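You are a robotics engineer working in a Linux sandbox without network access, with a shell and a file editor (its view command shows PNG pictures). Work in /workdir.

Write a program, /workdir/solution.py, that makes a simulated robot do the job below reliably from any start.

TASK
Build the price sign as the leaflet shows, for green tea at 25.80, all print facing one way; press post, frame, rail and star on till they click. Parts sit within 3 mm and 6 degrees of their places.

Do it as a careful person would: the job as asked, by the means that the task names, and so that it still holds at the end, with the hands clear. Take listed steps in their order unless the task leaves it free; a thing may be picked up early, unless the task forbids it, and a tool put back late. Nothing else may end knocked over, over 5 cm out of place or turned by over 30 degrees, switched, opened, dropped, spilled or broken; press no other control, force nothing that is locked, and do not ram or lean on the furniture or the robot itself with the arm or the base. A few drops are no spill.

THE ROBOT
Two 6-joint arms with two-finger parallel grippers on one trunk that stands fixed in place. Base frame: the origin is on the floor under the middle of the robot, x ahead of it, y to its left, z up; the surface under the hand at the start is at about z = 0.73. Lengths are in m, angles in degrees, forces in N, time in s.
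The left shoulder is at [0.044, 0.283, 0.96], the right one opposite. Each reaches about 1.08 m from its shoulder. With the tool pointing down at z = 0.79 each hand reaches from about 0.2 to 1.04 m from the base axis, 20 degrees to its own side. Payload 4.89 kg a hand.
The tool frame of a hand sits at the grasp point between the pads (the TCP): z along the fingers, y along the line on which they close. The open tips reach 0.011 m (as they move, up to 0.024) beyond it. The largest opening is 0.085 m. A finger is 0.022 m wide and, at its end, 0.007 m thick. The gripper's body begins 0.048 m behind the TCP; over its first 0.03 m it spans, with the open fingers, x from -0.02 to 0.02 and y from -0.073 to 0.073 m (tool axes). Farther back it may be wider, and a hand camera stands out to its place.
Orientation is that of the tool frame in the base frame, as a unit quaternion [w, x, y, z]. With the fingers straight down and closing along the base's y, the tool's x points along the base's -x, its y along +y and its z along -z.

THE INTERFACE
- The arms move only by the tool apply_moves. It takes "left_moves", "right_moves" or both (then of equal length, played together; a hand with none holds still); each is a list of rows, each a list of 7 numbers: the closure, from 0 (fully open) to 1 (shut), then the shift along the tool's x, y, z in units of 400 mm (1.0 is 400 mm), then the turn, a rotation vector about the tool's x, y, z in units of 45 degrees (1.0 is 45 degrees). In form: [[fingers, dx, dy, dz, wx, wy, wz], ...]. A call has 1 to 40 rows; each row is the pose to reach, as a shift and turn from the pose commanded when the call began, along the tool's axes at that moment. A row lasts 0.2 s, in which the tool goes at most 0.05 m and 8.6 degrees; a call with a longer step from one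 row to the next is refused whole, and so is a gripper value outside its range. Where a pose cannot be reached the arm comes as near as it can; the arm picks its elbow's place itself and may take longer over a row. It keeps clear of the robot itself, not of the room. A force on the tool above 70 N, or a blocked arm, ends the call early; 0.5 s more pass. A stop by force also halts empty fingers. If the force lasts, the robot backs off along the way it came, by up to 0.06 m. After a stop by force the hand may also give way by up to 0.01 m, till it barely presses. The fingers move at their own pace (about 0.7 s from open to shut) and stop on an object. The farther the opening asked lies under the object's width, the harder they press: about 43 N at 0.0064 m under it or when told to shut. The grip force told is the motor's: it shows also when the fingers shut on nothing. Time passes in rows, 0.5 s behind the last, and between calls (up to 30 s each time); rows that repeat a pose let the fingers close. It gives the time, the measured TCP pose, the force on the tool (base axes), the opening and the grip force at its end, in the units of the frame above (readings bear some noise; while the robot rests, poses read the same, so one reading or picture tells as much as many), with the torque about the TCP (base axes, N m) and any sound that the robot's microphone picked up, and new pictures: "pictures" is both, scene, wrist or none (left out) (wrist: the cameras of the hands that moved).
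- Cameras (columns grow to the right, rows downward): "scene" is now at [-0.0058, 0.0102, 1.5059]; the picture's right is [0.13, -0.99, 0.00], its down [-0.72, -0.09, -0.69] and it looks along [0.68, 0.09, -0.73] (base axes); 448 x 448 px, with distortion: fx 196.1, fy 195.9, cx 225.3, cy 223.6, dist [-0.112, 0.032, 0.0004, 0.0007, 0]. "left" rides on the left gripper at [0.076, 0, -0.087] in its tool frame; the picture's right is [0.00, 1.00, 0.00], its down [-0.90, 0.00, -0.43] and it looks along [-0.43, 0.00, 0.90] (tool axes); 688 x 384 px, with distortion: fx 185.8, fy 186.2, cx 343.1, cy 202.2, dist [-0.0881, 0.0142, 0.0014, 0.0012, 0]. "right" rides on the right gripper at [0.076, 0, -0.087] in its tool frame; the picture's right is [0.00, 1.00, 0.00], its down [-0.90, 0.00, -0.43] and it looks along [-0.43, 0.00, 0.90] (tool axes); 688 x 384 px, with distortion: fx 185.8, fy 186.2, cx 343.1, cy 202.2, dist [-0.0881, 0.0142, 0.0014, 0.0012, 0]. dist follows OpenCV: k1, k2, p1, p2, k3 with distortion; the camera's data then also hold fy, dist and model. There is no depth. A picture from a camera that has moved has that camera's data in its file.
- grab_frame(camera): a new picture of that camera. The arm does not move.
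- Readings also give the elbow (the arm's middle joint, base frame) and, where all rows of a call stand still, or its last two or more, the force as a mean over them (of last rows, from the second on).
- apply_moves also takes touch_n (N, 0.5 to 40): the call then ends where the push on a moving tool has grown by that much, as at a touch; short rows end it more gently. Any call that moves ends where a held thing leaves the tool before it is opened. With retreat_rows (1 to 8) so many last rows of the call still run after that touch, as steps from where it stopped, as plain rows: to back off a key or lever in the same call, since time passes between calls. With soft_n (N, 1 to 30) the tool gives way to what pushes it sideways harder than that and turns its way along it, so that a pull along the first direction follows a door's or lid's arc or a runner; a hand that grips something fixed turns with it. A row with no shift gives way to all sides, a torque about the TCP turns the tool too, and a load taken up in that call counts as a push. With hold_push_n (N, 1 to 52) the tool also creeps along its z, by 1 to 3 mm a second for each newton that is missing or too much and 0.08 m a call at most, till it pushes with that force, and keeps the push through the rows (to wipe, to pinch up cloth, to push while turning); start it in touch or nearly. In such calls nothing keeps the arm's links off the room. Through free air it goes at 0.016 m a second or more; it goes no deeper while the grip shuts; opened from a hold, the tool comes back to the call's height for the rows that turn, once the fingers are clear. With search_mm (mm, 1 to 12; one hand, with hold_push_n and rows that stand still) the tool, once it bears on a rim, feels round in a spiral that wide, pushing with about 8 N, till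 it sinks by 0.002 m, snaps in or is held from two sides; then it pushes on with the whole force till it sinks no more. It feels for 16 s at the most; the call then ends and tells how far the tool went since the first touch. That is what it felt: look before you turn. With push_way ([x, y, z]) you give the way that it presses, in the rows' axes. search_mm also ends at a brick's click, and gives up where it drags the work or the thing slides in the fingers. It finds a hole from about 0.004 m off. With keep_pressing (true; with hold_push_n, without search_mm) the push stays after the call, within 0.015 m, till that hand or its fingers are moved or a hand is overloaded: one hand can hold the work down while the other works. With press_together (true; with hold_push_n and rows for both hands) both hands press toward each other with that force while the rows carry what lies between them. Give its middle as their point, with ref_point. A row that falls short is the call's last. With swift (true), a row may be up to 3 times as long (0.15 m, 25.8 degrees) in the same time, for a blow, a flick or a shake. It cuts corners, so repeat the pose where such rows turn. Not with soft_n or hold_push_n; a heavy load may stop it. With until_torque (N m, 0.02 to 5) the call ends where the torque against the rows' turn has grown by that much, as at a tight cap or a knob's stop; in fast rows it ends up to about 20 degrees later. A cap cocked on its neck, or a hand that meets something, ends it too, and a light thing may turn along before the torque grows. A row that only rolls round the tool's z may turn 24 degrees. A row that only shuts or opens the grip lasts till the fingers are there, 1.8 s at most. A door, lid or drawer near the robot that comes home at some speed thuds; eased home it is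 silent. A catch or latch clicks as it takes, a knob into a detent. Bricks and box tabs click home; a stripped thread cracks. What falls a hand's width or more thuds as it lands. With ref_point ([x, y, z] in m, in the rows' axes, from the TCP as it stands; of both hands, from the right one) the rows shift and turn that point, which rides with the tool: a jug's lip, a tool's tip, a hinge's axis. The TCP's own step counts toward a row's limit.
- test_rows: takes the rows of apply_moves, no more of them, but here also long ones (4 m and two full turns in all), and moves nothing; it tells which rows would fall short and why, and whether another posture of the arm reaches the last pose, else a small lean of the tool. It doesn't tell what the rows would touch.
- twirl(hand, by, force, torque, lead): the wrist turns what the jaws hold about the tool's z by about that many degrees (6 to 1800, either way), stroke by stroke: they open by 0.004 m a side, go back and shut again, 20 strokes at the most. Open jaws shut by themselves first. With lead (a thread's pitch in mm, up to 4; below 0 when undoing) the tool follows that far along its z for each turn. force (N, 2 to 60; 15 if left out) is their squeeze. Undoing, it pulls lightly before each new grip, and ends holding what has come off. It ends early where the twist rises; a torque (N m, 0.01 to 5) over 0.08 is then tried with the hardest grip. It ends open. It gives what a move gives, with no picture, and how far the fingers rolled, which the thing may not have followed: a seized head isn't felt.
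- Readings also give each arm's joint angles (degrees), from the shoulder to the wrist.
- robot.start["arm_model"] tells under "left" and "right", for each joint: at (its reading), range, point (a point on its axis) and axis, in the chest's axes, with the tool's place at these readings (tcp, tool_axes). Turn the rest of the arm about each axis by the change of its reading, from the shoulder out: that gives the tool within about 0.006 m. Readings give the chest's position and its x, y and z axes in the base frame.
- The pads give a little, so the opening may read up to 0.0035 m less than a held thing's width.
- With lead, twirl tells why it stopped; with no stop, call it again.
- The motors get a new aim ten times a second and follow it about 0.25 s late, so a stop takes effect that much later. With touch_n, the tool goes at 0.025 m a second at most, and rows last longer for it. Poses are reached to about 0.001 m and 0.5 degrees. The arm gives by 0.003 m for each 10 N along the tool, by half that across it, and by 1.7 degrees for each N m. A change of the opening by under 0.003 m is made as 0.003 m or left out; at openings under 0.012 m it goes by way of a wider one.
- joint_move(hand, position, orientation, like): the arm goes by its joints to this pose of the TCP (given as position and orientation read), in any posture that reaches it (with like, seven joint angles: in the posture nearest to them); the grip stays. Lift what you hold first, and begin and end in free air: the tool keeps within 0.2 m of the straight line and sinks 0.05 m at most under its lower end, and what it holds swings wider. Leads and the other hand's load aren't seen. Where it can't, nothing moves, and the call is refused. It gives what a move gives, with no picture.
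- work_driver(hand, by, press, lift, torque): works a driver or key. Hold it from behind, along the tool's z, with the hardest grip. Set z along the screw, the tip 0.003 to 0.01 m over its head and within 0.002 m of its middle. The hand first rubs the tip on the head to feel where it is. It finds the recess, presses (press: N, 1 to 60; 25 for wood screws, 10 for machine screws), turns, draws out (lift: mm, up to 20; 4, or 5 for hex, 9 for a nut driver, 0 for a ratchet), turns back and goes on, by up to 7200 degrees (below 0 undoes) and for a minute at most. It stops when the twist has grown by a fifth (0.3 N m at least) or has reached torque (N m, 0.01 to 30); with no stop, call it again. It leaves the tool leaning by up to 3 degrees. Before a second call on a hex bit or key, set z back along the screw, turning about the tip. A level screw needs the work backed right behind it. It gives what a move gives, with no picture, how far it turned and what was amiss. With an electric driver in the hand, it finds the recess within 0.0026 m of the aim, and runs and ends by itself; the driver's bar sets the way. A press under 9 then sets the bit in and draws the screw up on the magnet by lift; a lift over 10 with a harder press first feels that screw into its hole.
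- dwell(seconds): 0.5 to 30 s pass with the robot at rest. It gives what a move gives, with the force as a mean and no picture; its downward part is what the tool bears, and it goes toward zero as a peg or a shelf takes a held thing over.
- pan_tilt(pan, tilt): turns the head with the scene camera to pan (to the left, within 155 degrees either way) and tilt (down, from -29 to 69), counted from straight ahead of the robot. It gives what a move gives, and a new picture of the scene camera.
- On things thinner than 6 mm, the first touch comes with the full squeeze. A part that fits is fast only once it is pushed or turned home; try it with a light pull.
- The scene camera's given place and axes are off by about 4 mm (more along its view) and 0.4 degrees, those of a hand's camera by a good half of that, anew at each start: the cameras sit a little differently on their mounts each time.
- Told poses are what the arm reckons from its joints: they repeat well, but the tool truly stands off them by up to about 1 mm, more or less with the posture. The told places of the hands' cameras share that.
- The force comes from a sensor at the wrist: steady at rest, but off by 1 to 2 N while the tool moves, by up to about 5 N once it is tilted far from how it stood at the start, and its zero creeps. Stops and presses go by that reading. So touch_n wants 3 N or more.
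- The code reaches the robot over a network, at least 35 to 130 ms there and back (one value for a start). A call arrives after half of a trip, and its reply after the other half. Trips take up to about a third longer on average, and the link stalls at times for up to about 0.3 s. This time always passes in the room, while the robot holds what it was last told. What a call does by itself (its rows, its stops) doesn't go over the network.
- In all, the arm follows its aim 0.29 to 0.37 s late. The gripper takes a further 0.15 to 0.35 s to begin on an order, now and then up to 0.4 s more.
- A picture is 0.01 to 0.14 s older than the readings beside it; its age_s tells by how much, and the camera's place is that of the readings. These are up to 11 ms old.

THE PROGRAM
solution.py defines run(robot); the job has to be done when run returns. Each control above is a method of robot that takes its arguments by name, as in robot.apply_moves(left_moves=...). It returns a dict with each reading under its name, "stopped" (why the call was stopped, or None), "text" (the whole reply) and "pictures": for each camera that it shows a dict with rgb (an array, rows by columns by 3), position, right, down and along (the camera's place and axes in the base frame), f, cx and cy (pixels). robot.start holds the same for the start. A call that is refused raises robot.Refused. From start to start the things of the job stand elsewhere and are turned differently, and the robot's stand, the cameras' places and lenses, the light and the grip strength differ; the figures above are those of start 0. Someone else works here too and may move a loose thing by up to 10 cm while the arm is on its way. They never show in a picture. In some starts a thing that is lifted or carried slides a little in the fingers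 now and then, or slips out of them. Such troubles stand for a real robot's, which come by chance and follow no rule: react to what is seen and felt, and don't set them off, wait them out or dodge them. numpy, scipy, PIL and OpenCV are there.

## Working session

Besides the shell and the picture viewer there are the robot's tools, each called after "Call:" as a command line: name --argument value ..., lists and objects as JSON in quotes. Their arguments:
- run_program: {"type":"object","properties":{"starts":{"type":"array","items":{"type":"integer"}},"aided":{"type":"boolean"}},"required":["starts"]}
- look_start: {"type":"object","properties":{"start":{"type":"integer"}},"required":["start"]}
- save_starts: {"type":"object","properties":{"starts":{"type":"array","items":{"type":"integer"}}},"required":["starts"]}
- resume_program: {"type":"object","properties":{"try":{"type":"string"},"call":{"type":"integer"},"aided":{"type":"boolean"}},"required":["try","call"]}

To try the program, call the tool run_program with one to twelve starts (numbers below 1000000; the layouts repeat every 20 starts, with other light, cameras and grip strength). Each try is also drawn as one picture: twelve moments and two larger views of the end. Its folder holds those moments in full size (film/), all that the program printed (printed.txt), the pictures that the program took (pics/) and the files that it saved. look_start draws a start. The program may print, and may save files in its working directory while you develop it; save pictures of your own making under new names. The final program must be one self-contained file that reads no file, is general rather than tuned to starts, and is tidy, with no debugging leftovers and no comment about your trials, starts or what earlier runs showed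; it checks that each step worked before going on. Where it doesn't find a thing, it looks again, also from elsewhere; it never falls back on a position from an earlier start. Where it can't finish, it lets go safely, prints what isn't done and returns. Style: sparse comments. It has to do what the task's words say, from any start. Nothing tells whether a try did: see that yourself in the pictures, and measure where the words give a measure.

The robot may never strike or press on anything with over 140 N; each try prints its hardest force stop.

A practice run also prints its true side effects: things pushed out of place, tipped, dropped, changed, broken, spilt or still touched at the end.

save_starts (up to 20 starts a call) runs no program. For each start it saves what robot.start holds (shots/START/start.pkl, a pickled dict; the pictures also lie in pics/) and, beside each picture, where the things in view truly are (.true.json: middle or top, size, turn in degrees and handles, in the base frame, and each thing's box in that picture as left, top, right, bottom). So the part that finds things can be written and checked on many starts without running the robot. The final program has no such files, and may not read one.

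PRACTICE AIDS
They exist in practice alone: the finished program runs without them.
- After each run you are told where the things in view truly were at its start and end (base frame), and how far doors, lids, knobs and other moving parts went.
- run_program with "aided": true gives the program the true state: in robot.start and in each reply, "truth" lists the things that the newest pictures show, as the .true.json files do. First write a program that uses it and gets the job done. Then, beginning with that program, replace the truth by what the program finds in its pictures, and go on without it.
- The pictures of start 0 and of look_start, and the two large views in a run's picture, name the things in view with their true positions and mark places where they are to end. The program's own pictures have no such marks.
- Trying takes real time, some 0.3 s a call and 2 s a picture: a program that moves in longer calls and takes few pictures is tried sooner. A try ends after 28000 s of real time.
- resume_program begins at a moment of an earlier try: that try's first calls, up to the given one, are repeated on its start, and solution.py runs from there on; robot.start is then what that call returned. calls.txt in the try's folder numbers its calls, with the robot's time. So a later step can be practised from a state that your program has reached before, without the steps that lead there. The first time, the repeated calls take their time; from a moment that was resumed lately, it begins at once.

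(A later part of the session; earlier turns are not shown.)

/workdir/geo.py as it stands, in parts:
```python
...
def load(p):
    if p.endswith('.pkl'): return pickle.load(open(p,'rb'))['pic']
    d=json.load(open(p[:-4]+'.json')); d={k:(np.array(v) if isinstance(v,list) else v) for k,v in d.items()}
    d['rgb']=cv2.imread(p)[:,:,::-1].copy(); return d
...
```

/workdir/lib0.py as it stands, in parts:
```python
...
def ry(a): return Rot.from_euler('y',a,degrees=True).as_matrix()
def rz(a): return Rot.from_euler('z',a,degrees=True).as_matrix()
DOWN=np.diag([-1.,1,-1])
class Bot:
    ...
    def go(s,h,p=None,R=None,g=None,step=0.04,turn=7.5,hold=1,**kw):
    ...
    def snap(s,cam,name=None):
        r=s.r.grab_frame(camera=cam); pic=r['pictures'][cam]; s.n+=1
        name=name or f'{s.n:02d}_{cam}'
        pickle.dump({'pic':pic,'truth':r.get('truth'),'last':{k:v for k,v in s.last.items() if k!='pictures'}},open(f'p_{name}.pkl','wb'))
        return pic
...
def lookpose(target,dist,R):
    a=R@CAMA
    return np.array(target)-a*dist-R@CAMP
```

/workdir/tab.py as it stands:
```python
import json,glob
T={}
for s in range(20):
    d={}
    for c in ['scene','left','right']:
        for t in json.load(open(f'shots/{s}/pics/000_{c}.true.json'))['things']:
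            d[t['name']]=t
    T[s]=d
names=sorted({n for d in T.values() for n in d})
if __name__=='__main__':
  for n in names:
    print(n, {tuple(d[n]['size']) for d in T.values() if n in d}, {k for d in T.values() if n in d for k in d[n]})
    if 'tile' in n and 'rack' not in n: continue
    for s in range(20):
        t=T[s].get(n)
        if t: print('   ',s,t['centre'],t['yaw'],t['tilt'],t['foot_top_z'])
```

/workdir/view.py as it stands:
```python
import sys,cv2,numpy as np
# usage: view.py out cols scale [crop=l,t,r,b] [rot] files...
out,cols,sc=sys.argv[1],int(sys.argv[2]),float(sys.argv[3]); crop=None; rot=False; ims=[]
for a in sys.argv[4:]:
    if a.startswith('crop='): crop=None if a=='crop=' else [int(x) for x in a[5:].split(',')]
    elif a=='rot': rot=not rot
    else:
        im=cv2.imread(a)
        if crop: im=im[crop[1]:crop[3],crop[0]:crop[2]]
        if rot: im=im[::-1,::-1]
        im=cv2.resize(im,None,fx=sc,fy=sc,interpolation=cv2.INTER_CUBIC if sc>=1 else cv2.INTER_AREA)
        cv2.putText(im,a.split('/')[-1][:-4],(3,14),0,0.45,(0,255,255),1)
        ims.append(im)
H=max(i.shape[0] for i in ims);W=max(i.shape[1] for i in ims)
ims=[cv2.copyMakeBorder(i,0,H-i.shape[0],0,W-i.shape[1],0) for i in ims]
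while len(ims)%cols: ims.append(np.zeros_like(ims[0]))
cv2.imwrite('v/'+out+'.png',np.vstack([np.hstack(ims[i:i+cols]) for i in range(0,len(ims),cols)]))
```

View /workdir/v/a.png

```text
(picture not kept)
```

```bash
cd /workdir
cat lib0.py > solution.py; cat >> solution.py <<'E'
def run(robot):
    b=Bot(robot)
    b.go('right',[0.55,-0.45,1.1],DOWN)
    def tour(h,c,views,name):
        for i,(yaw,pitch,dist,off) in enumerate(views):
            R=rz(yaw)@ry(pitch)@DOWN
            p=lookpose(np.array(c)+off,dist,R)
            b.go(h,p,R); b.snap(h,f'{name}{i}')
    o=np.zeros(3)
    tour('left',[0.588,0.004,0.76],[(0,0,0.2,o),(0,20,0.13,o),(0,-15,0.13,o),(-70,-15,0.13,o),(-70,20,0.13,o)],'foot')
    b.go('left',[0.55,0.1,0.95])
    tour('left',[0.538,0.146,0.75],[(-60,20,0.13,o),(-60,-20,0.13,o),(0,-10,0.13,o)],'post')
    b.go('left',[0.5,0.25,0.95])
    tour('left',[0.464,0.278,0.75],[(0,20,0.13,o),(0,20,0.13,[0,0.11,0]),(0,20,0.13,[0,-0.11,0]),(0,-20,0.13,o)],'rail')
    b.go('left',[0.6,0.3,1.0])
    tour('left',[0.683,0.311,0.83],[(0,-25,0.2,o),(0,20,0.2,o),(0,20,0.18,[0,0.11,0]),(0,20,0.18,[0,-0.11,0]),(0,0,0.17,[0,-0.08,0]),(0,0,0.17,[0,0.08,0]),(-80,0,0.2,[0,0.1,0]),(-160,0,0.2,o)],'frame')
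    b.go('left',[0.55,0.4,1.1],DOWN)
    tour('right',[0.52,-0.251,0.8],[(0,-25,0.15,o),(0,20,0.15,o),(60,0,0.15,o)],'tiles')
    tour('right',[0.648,-0.316,0.8],[(0,-20,0.13,o),(0,20,0.13,o),(80,-10,0.13,o),(150,0,0.13,o)],'star')
E

```

```text
(no output)
```

Call:
run_program --starts '[9]' --aided true

```text
start 9: the program ran to its end; ended at 76 s after 59 calls; force stops 0; side effects: none; picture: runs/005_start9/film.png
truly, at the start (base frame, m): sign foot middle [0.588, 0.004, 0.746], turned -85.0 degrees; figure eight tile middle [0.489, -0.144, 0.768], turned -88.0 degrees; point tile middle [0.492, -0.252, 0.768], turned -88.0 degrees; figure two tile middle [0.493, -0.306, 0.768], turned -88.0 degrees; figure zero tile middle [0.545, -0.163, 0.79], turned -88.0 degrees; white currency tile middle [0.547, -0.221, 0.79], turned -88.0 degrees; figure five tile middle [0.55, -0.337, 0.79], turned -88.0 degrees; green tea card middle [0.59, 0.329, 0.766], turned -92.0 degrees; sign post middle [0.538, 0.146, 0.74], turned -149.0 degrees; sign frame middle [0.683, 0.311, 0.813], turned -94.0 degrees; top rail middle [0.464, 0.278, 0.743], turned 89.0 degrees; orange star middle [0.648, -0.316, 0.772], turned -98.0 degrees; figure nine tile middle [0.549, -0.279, 0.79], turned -88.0 degrees; post rack middle [0.653, -0.282, 0.742], turned -98.0 degrees; figure six tile middle [0.495, -0.36, 0.768], turned -88.0 degrees; tile rack middle [0.52, -0.251, 0.752], turned -88.0 degrees
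truly, at the end (base frame, m): sign foot middle [0.588, 0.004, 0.746], turned -85.0 degrees; figure eight tile middle [0.489, -0.144, 0.768], turned -88.0 degrees; point tile middle [0.492, -0.252, 0.768], turned -88.0 degrees; figure two tile middle [0.493, -0.306, 0.768], turned -88.0 degrees; figure zero tile middle [0.545, -0.163, 0.79], turned -88.0 degrees; white currency tile middle [0.547, -0.221, 0.79], turned -88.0 degrees; figure five tile middle [0.55, -0.337, 0.79], turned -88.0 degrees; green tea card middle [0.59, 0.329, 0.766], turned -92.0 degrees; sign post middle [0.538, 0.146, 0.74], turned -149.0 degrees; sign frame middle [0.686, 0.378, 0.813], turned -94.0 degrees; top rail middle [0.464, 0.278, 0.743], turned 89.0 degrees; orange star middle [0.648, -0.316, 0.772], turned -98.0 degrees; figure nine tile middle [0.549, -0.279, 0.79], turned -88.0 degrees; post rack middle [0.653, -0.282, 0.742], turned -98.0 degrees; tile rack middle [0.52, -0.251, 0.752], turned -88.0 degrees; figure six tile middle [0.495, -0.36, 0.768], turned -88.0 degrees
```

```bash
cd /workdir; cat > pv.py <<'E'
import sys,cv2,numpy as np
from geo import *
# pv.py out cols scale [crop=l,t,r,b] files(pkl/png)...
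out,cols,sc=sys.argv[1],int(sys.argv[2]),float(sys.argv[3]); crop=None; ims=[]; gam=1; rot=False
for a in sys.argv[4:]:
    if a.startswith('crop='): crop=None if a=='crop=' else [int(x) for x in a[5:].split(',')]
    elif a.startswith('g='): gam=float(a[2:])
    elif a=='rot': rot=not rot
    else:
        im=(load(a)['rgb'][:,:,::-1] if a.endswith('pkl') else cv2.imread(a))
        if crop: im=im[crop[1]:crop[3],crop[0]:crop[2]]
        if rot: im=im[::-1,::-1]
        im=(255*(im/255.)**gam).astype(np.uint8)
        im=cv2.resize(im,None,fx=sc,fy=sc,interpolation=cv2.INTER_CUBIC if sc>=1 else cv2.INTER_AREA)
        cv2.putText(im,a.split('/')[-1][:-4],(3,14),0,0.45,(0,255,255),1)
        ims.append(im)
H=max(i.shape[0] for i in ims);W=max(i.shape[1] for i in ims)
ims=[cv2.copyMakeBorder(i,0,H-i.shape[0],0,W-i.shape[1],0) for i in ims]
while len(ims)%cols: ims.append(np.zeros_like(ims[0]))
cv2.imwrite('v/'+out+'.png',np.vstack([np.hstack(ims[i:i+cols]) for i in range(0,len(ims),cols)]))
E
R=runs/005_start9; python3 pv.py a 3 1.8 g=0.6 crop=200,70,490,300 $R/p_foot{1,2,3,4}.pkl $R/p_post{0,1}.pkl; python3 pv.py b 2 1.4 g=0.7 crop=60,20,630,290 $R/p_frame{0,1,2,3,6,7}.pkl
```

```text
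(no output)
```

View /workdir/v/a.png

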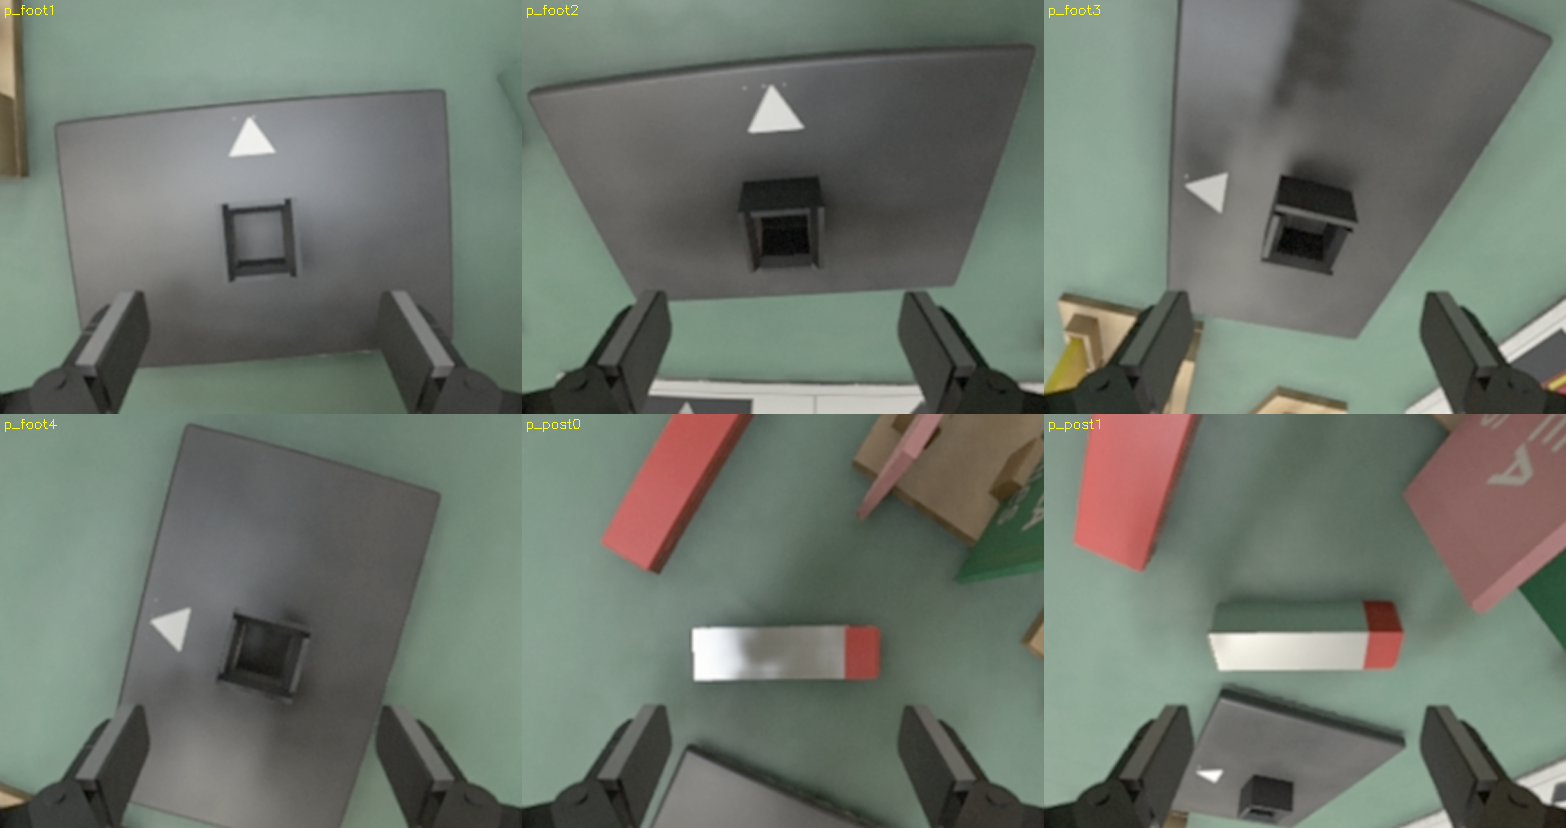

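View /workdir/v/b.png

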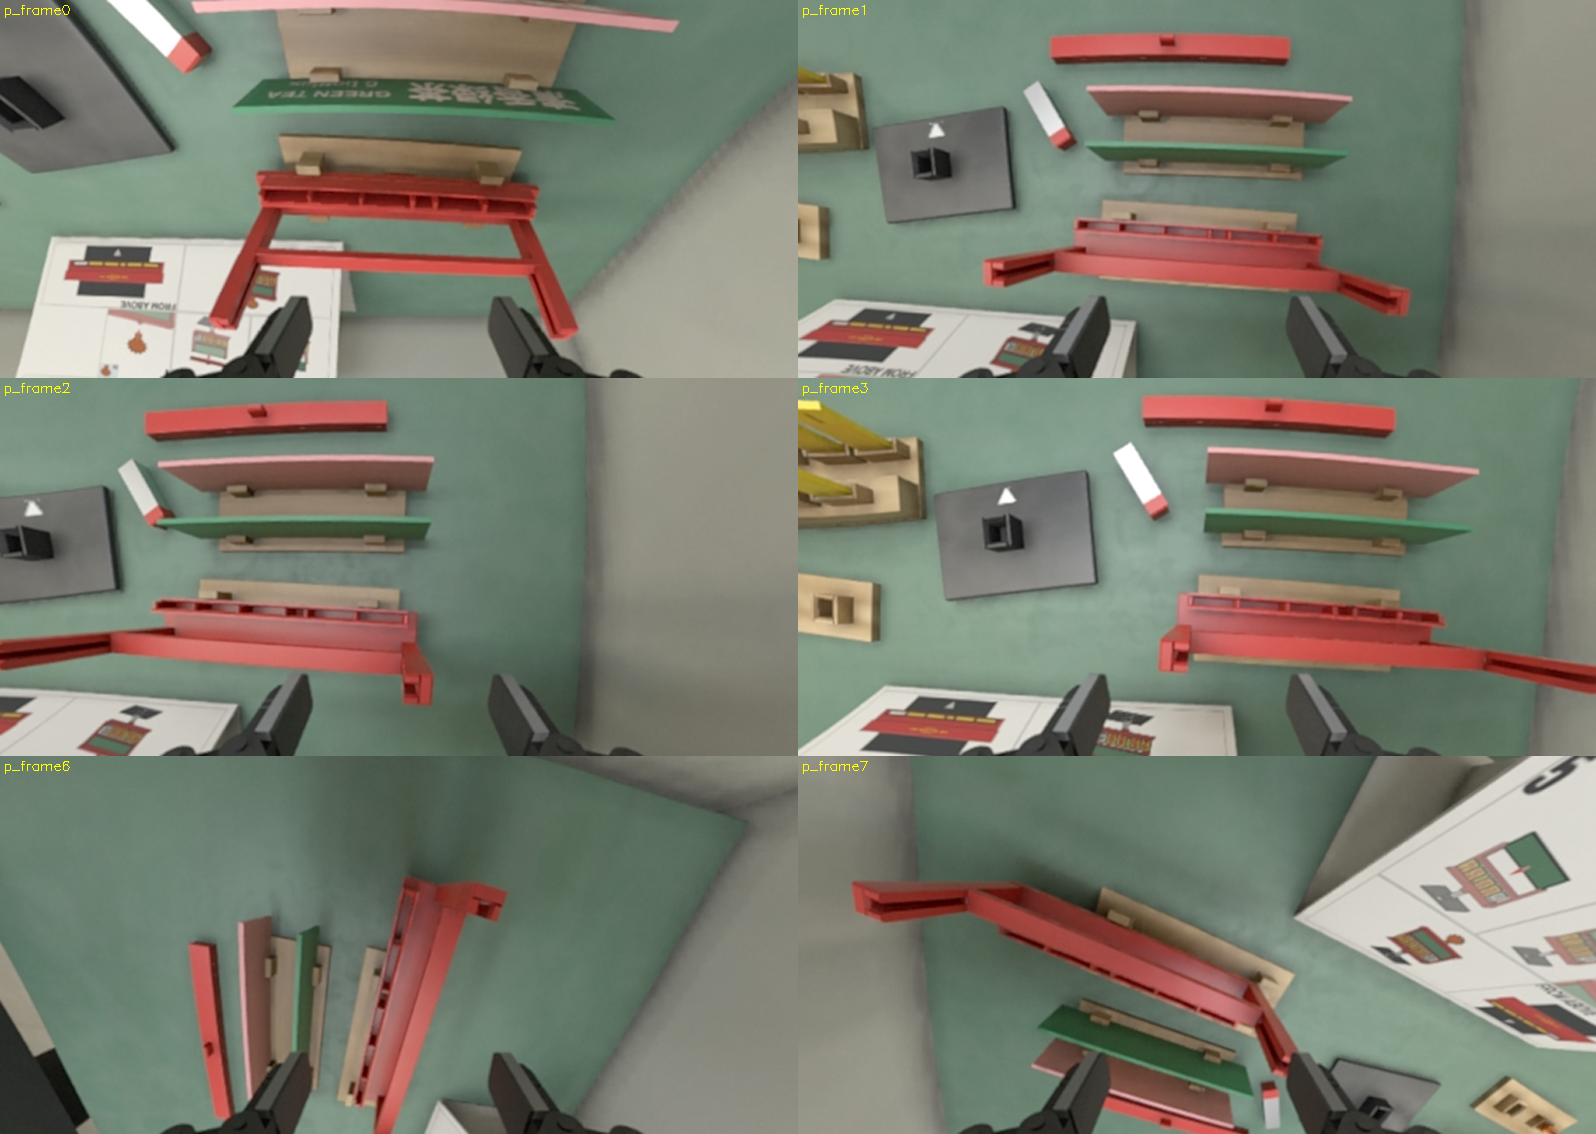

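```bash
cd /workdir; R=runs/005_start9; python3 pv.py a 2 2 g=0.7 crop=140,90,540,280 $R/p_rail{0,3}.pkl $R/p_tiles{0,1}.pkl  $R/p_star{0,1,2,3}.pkl
```

```text
(no output)
```

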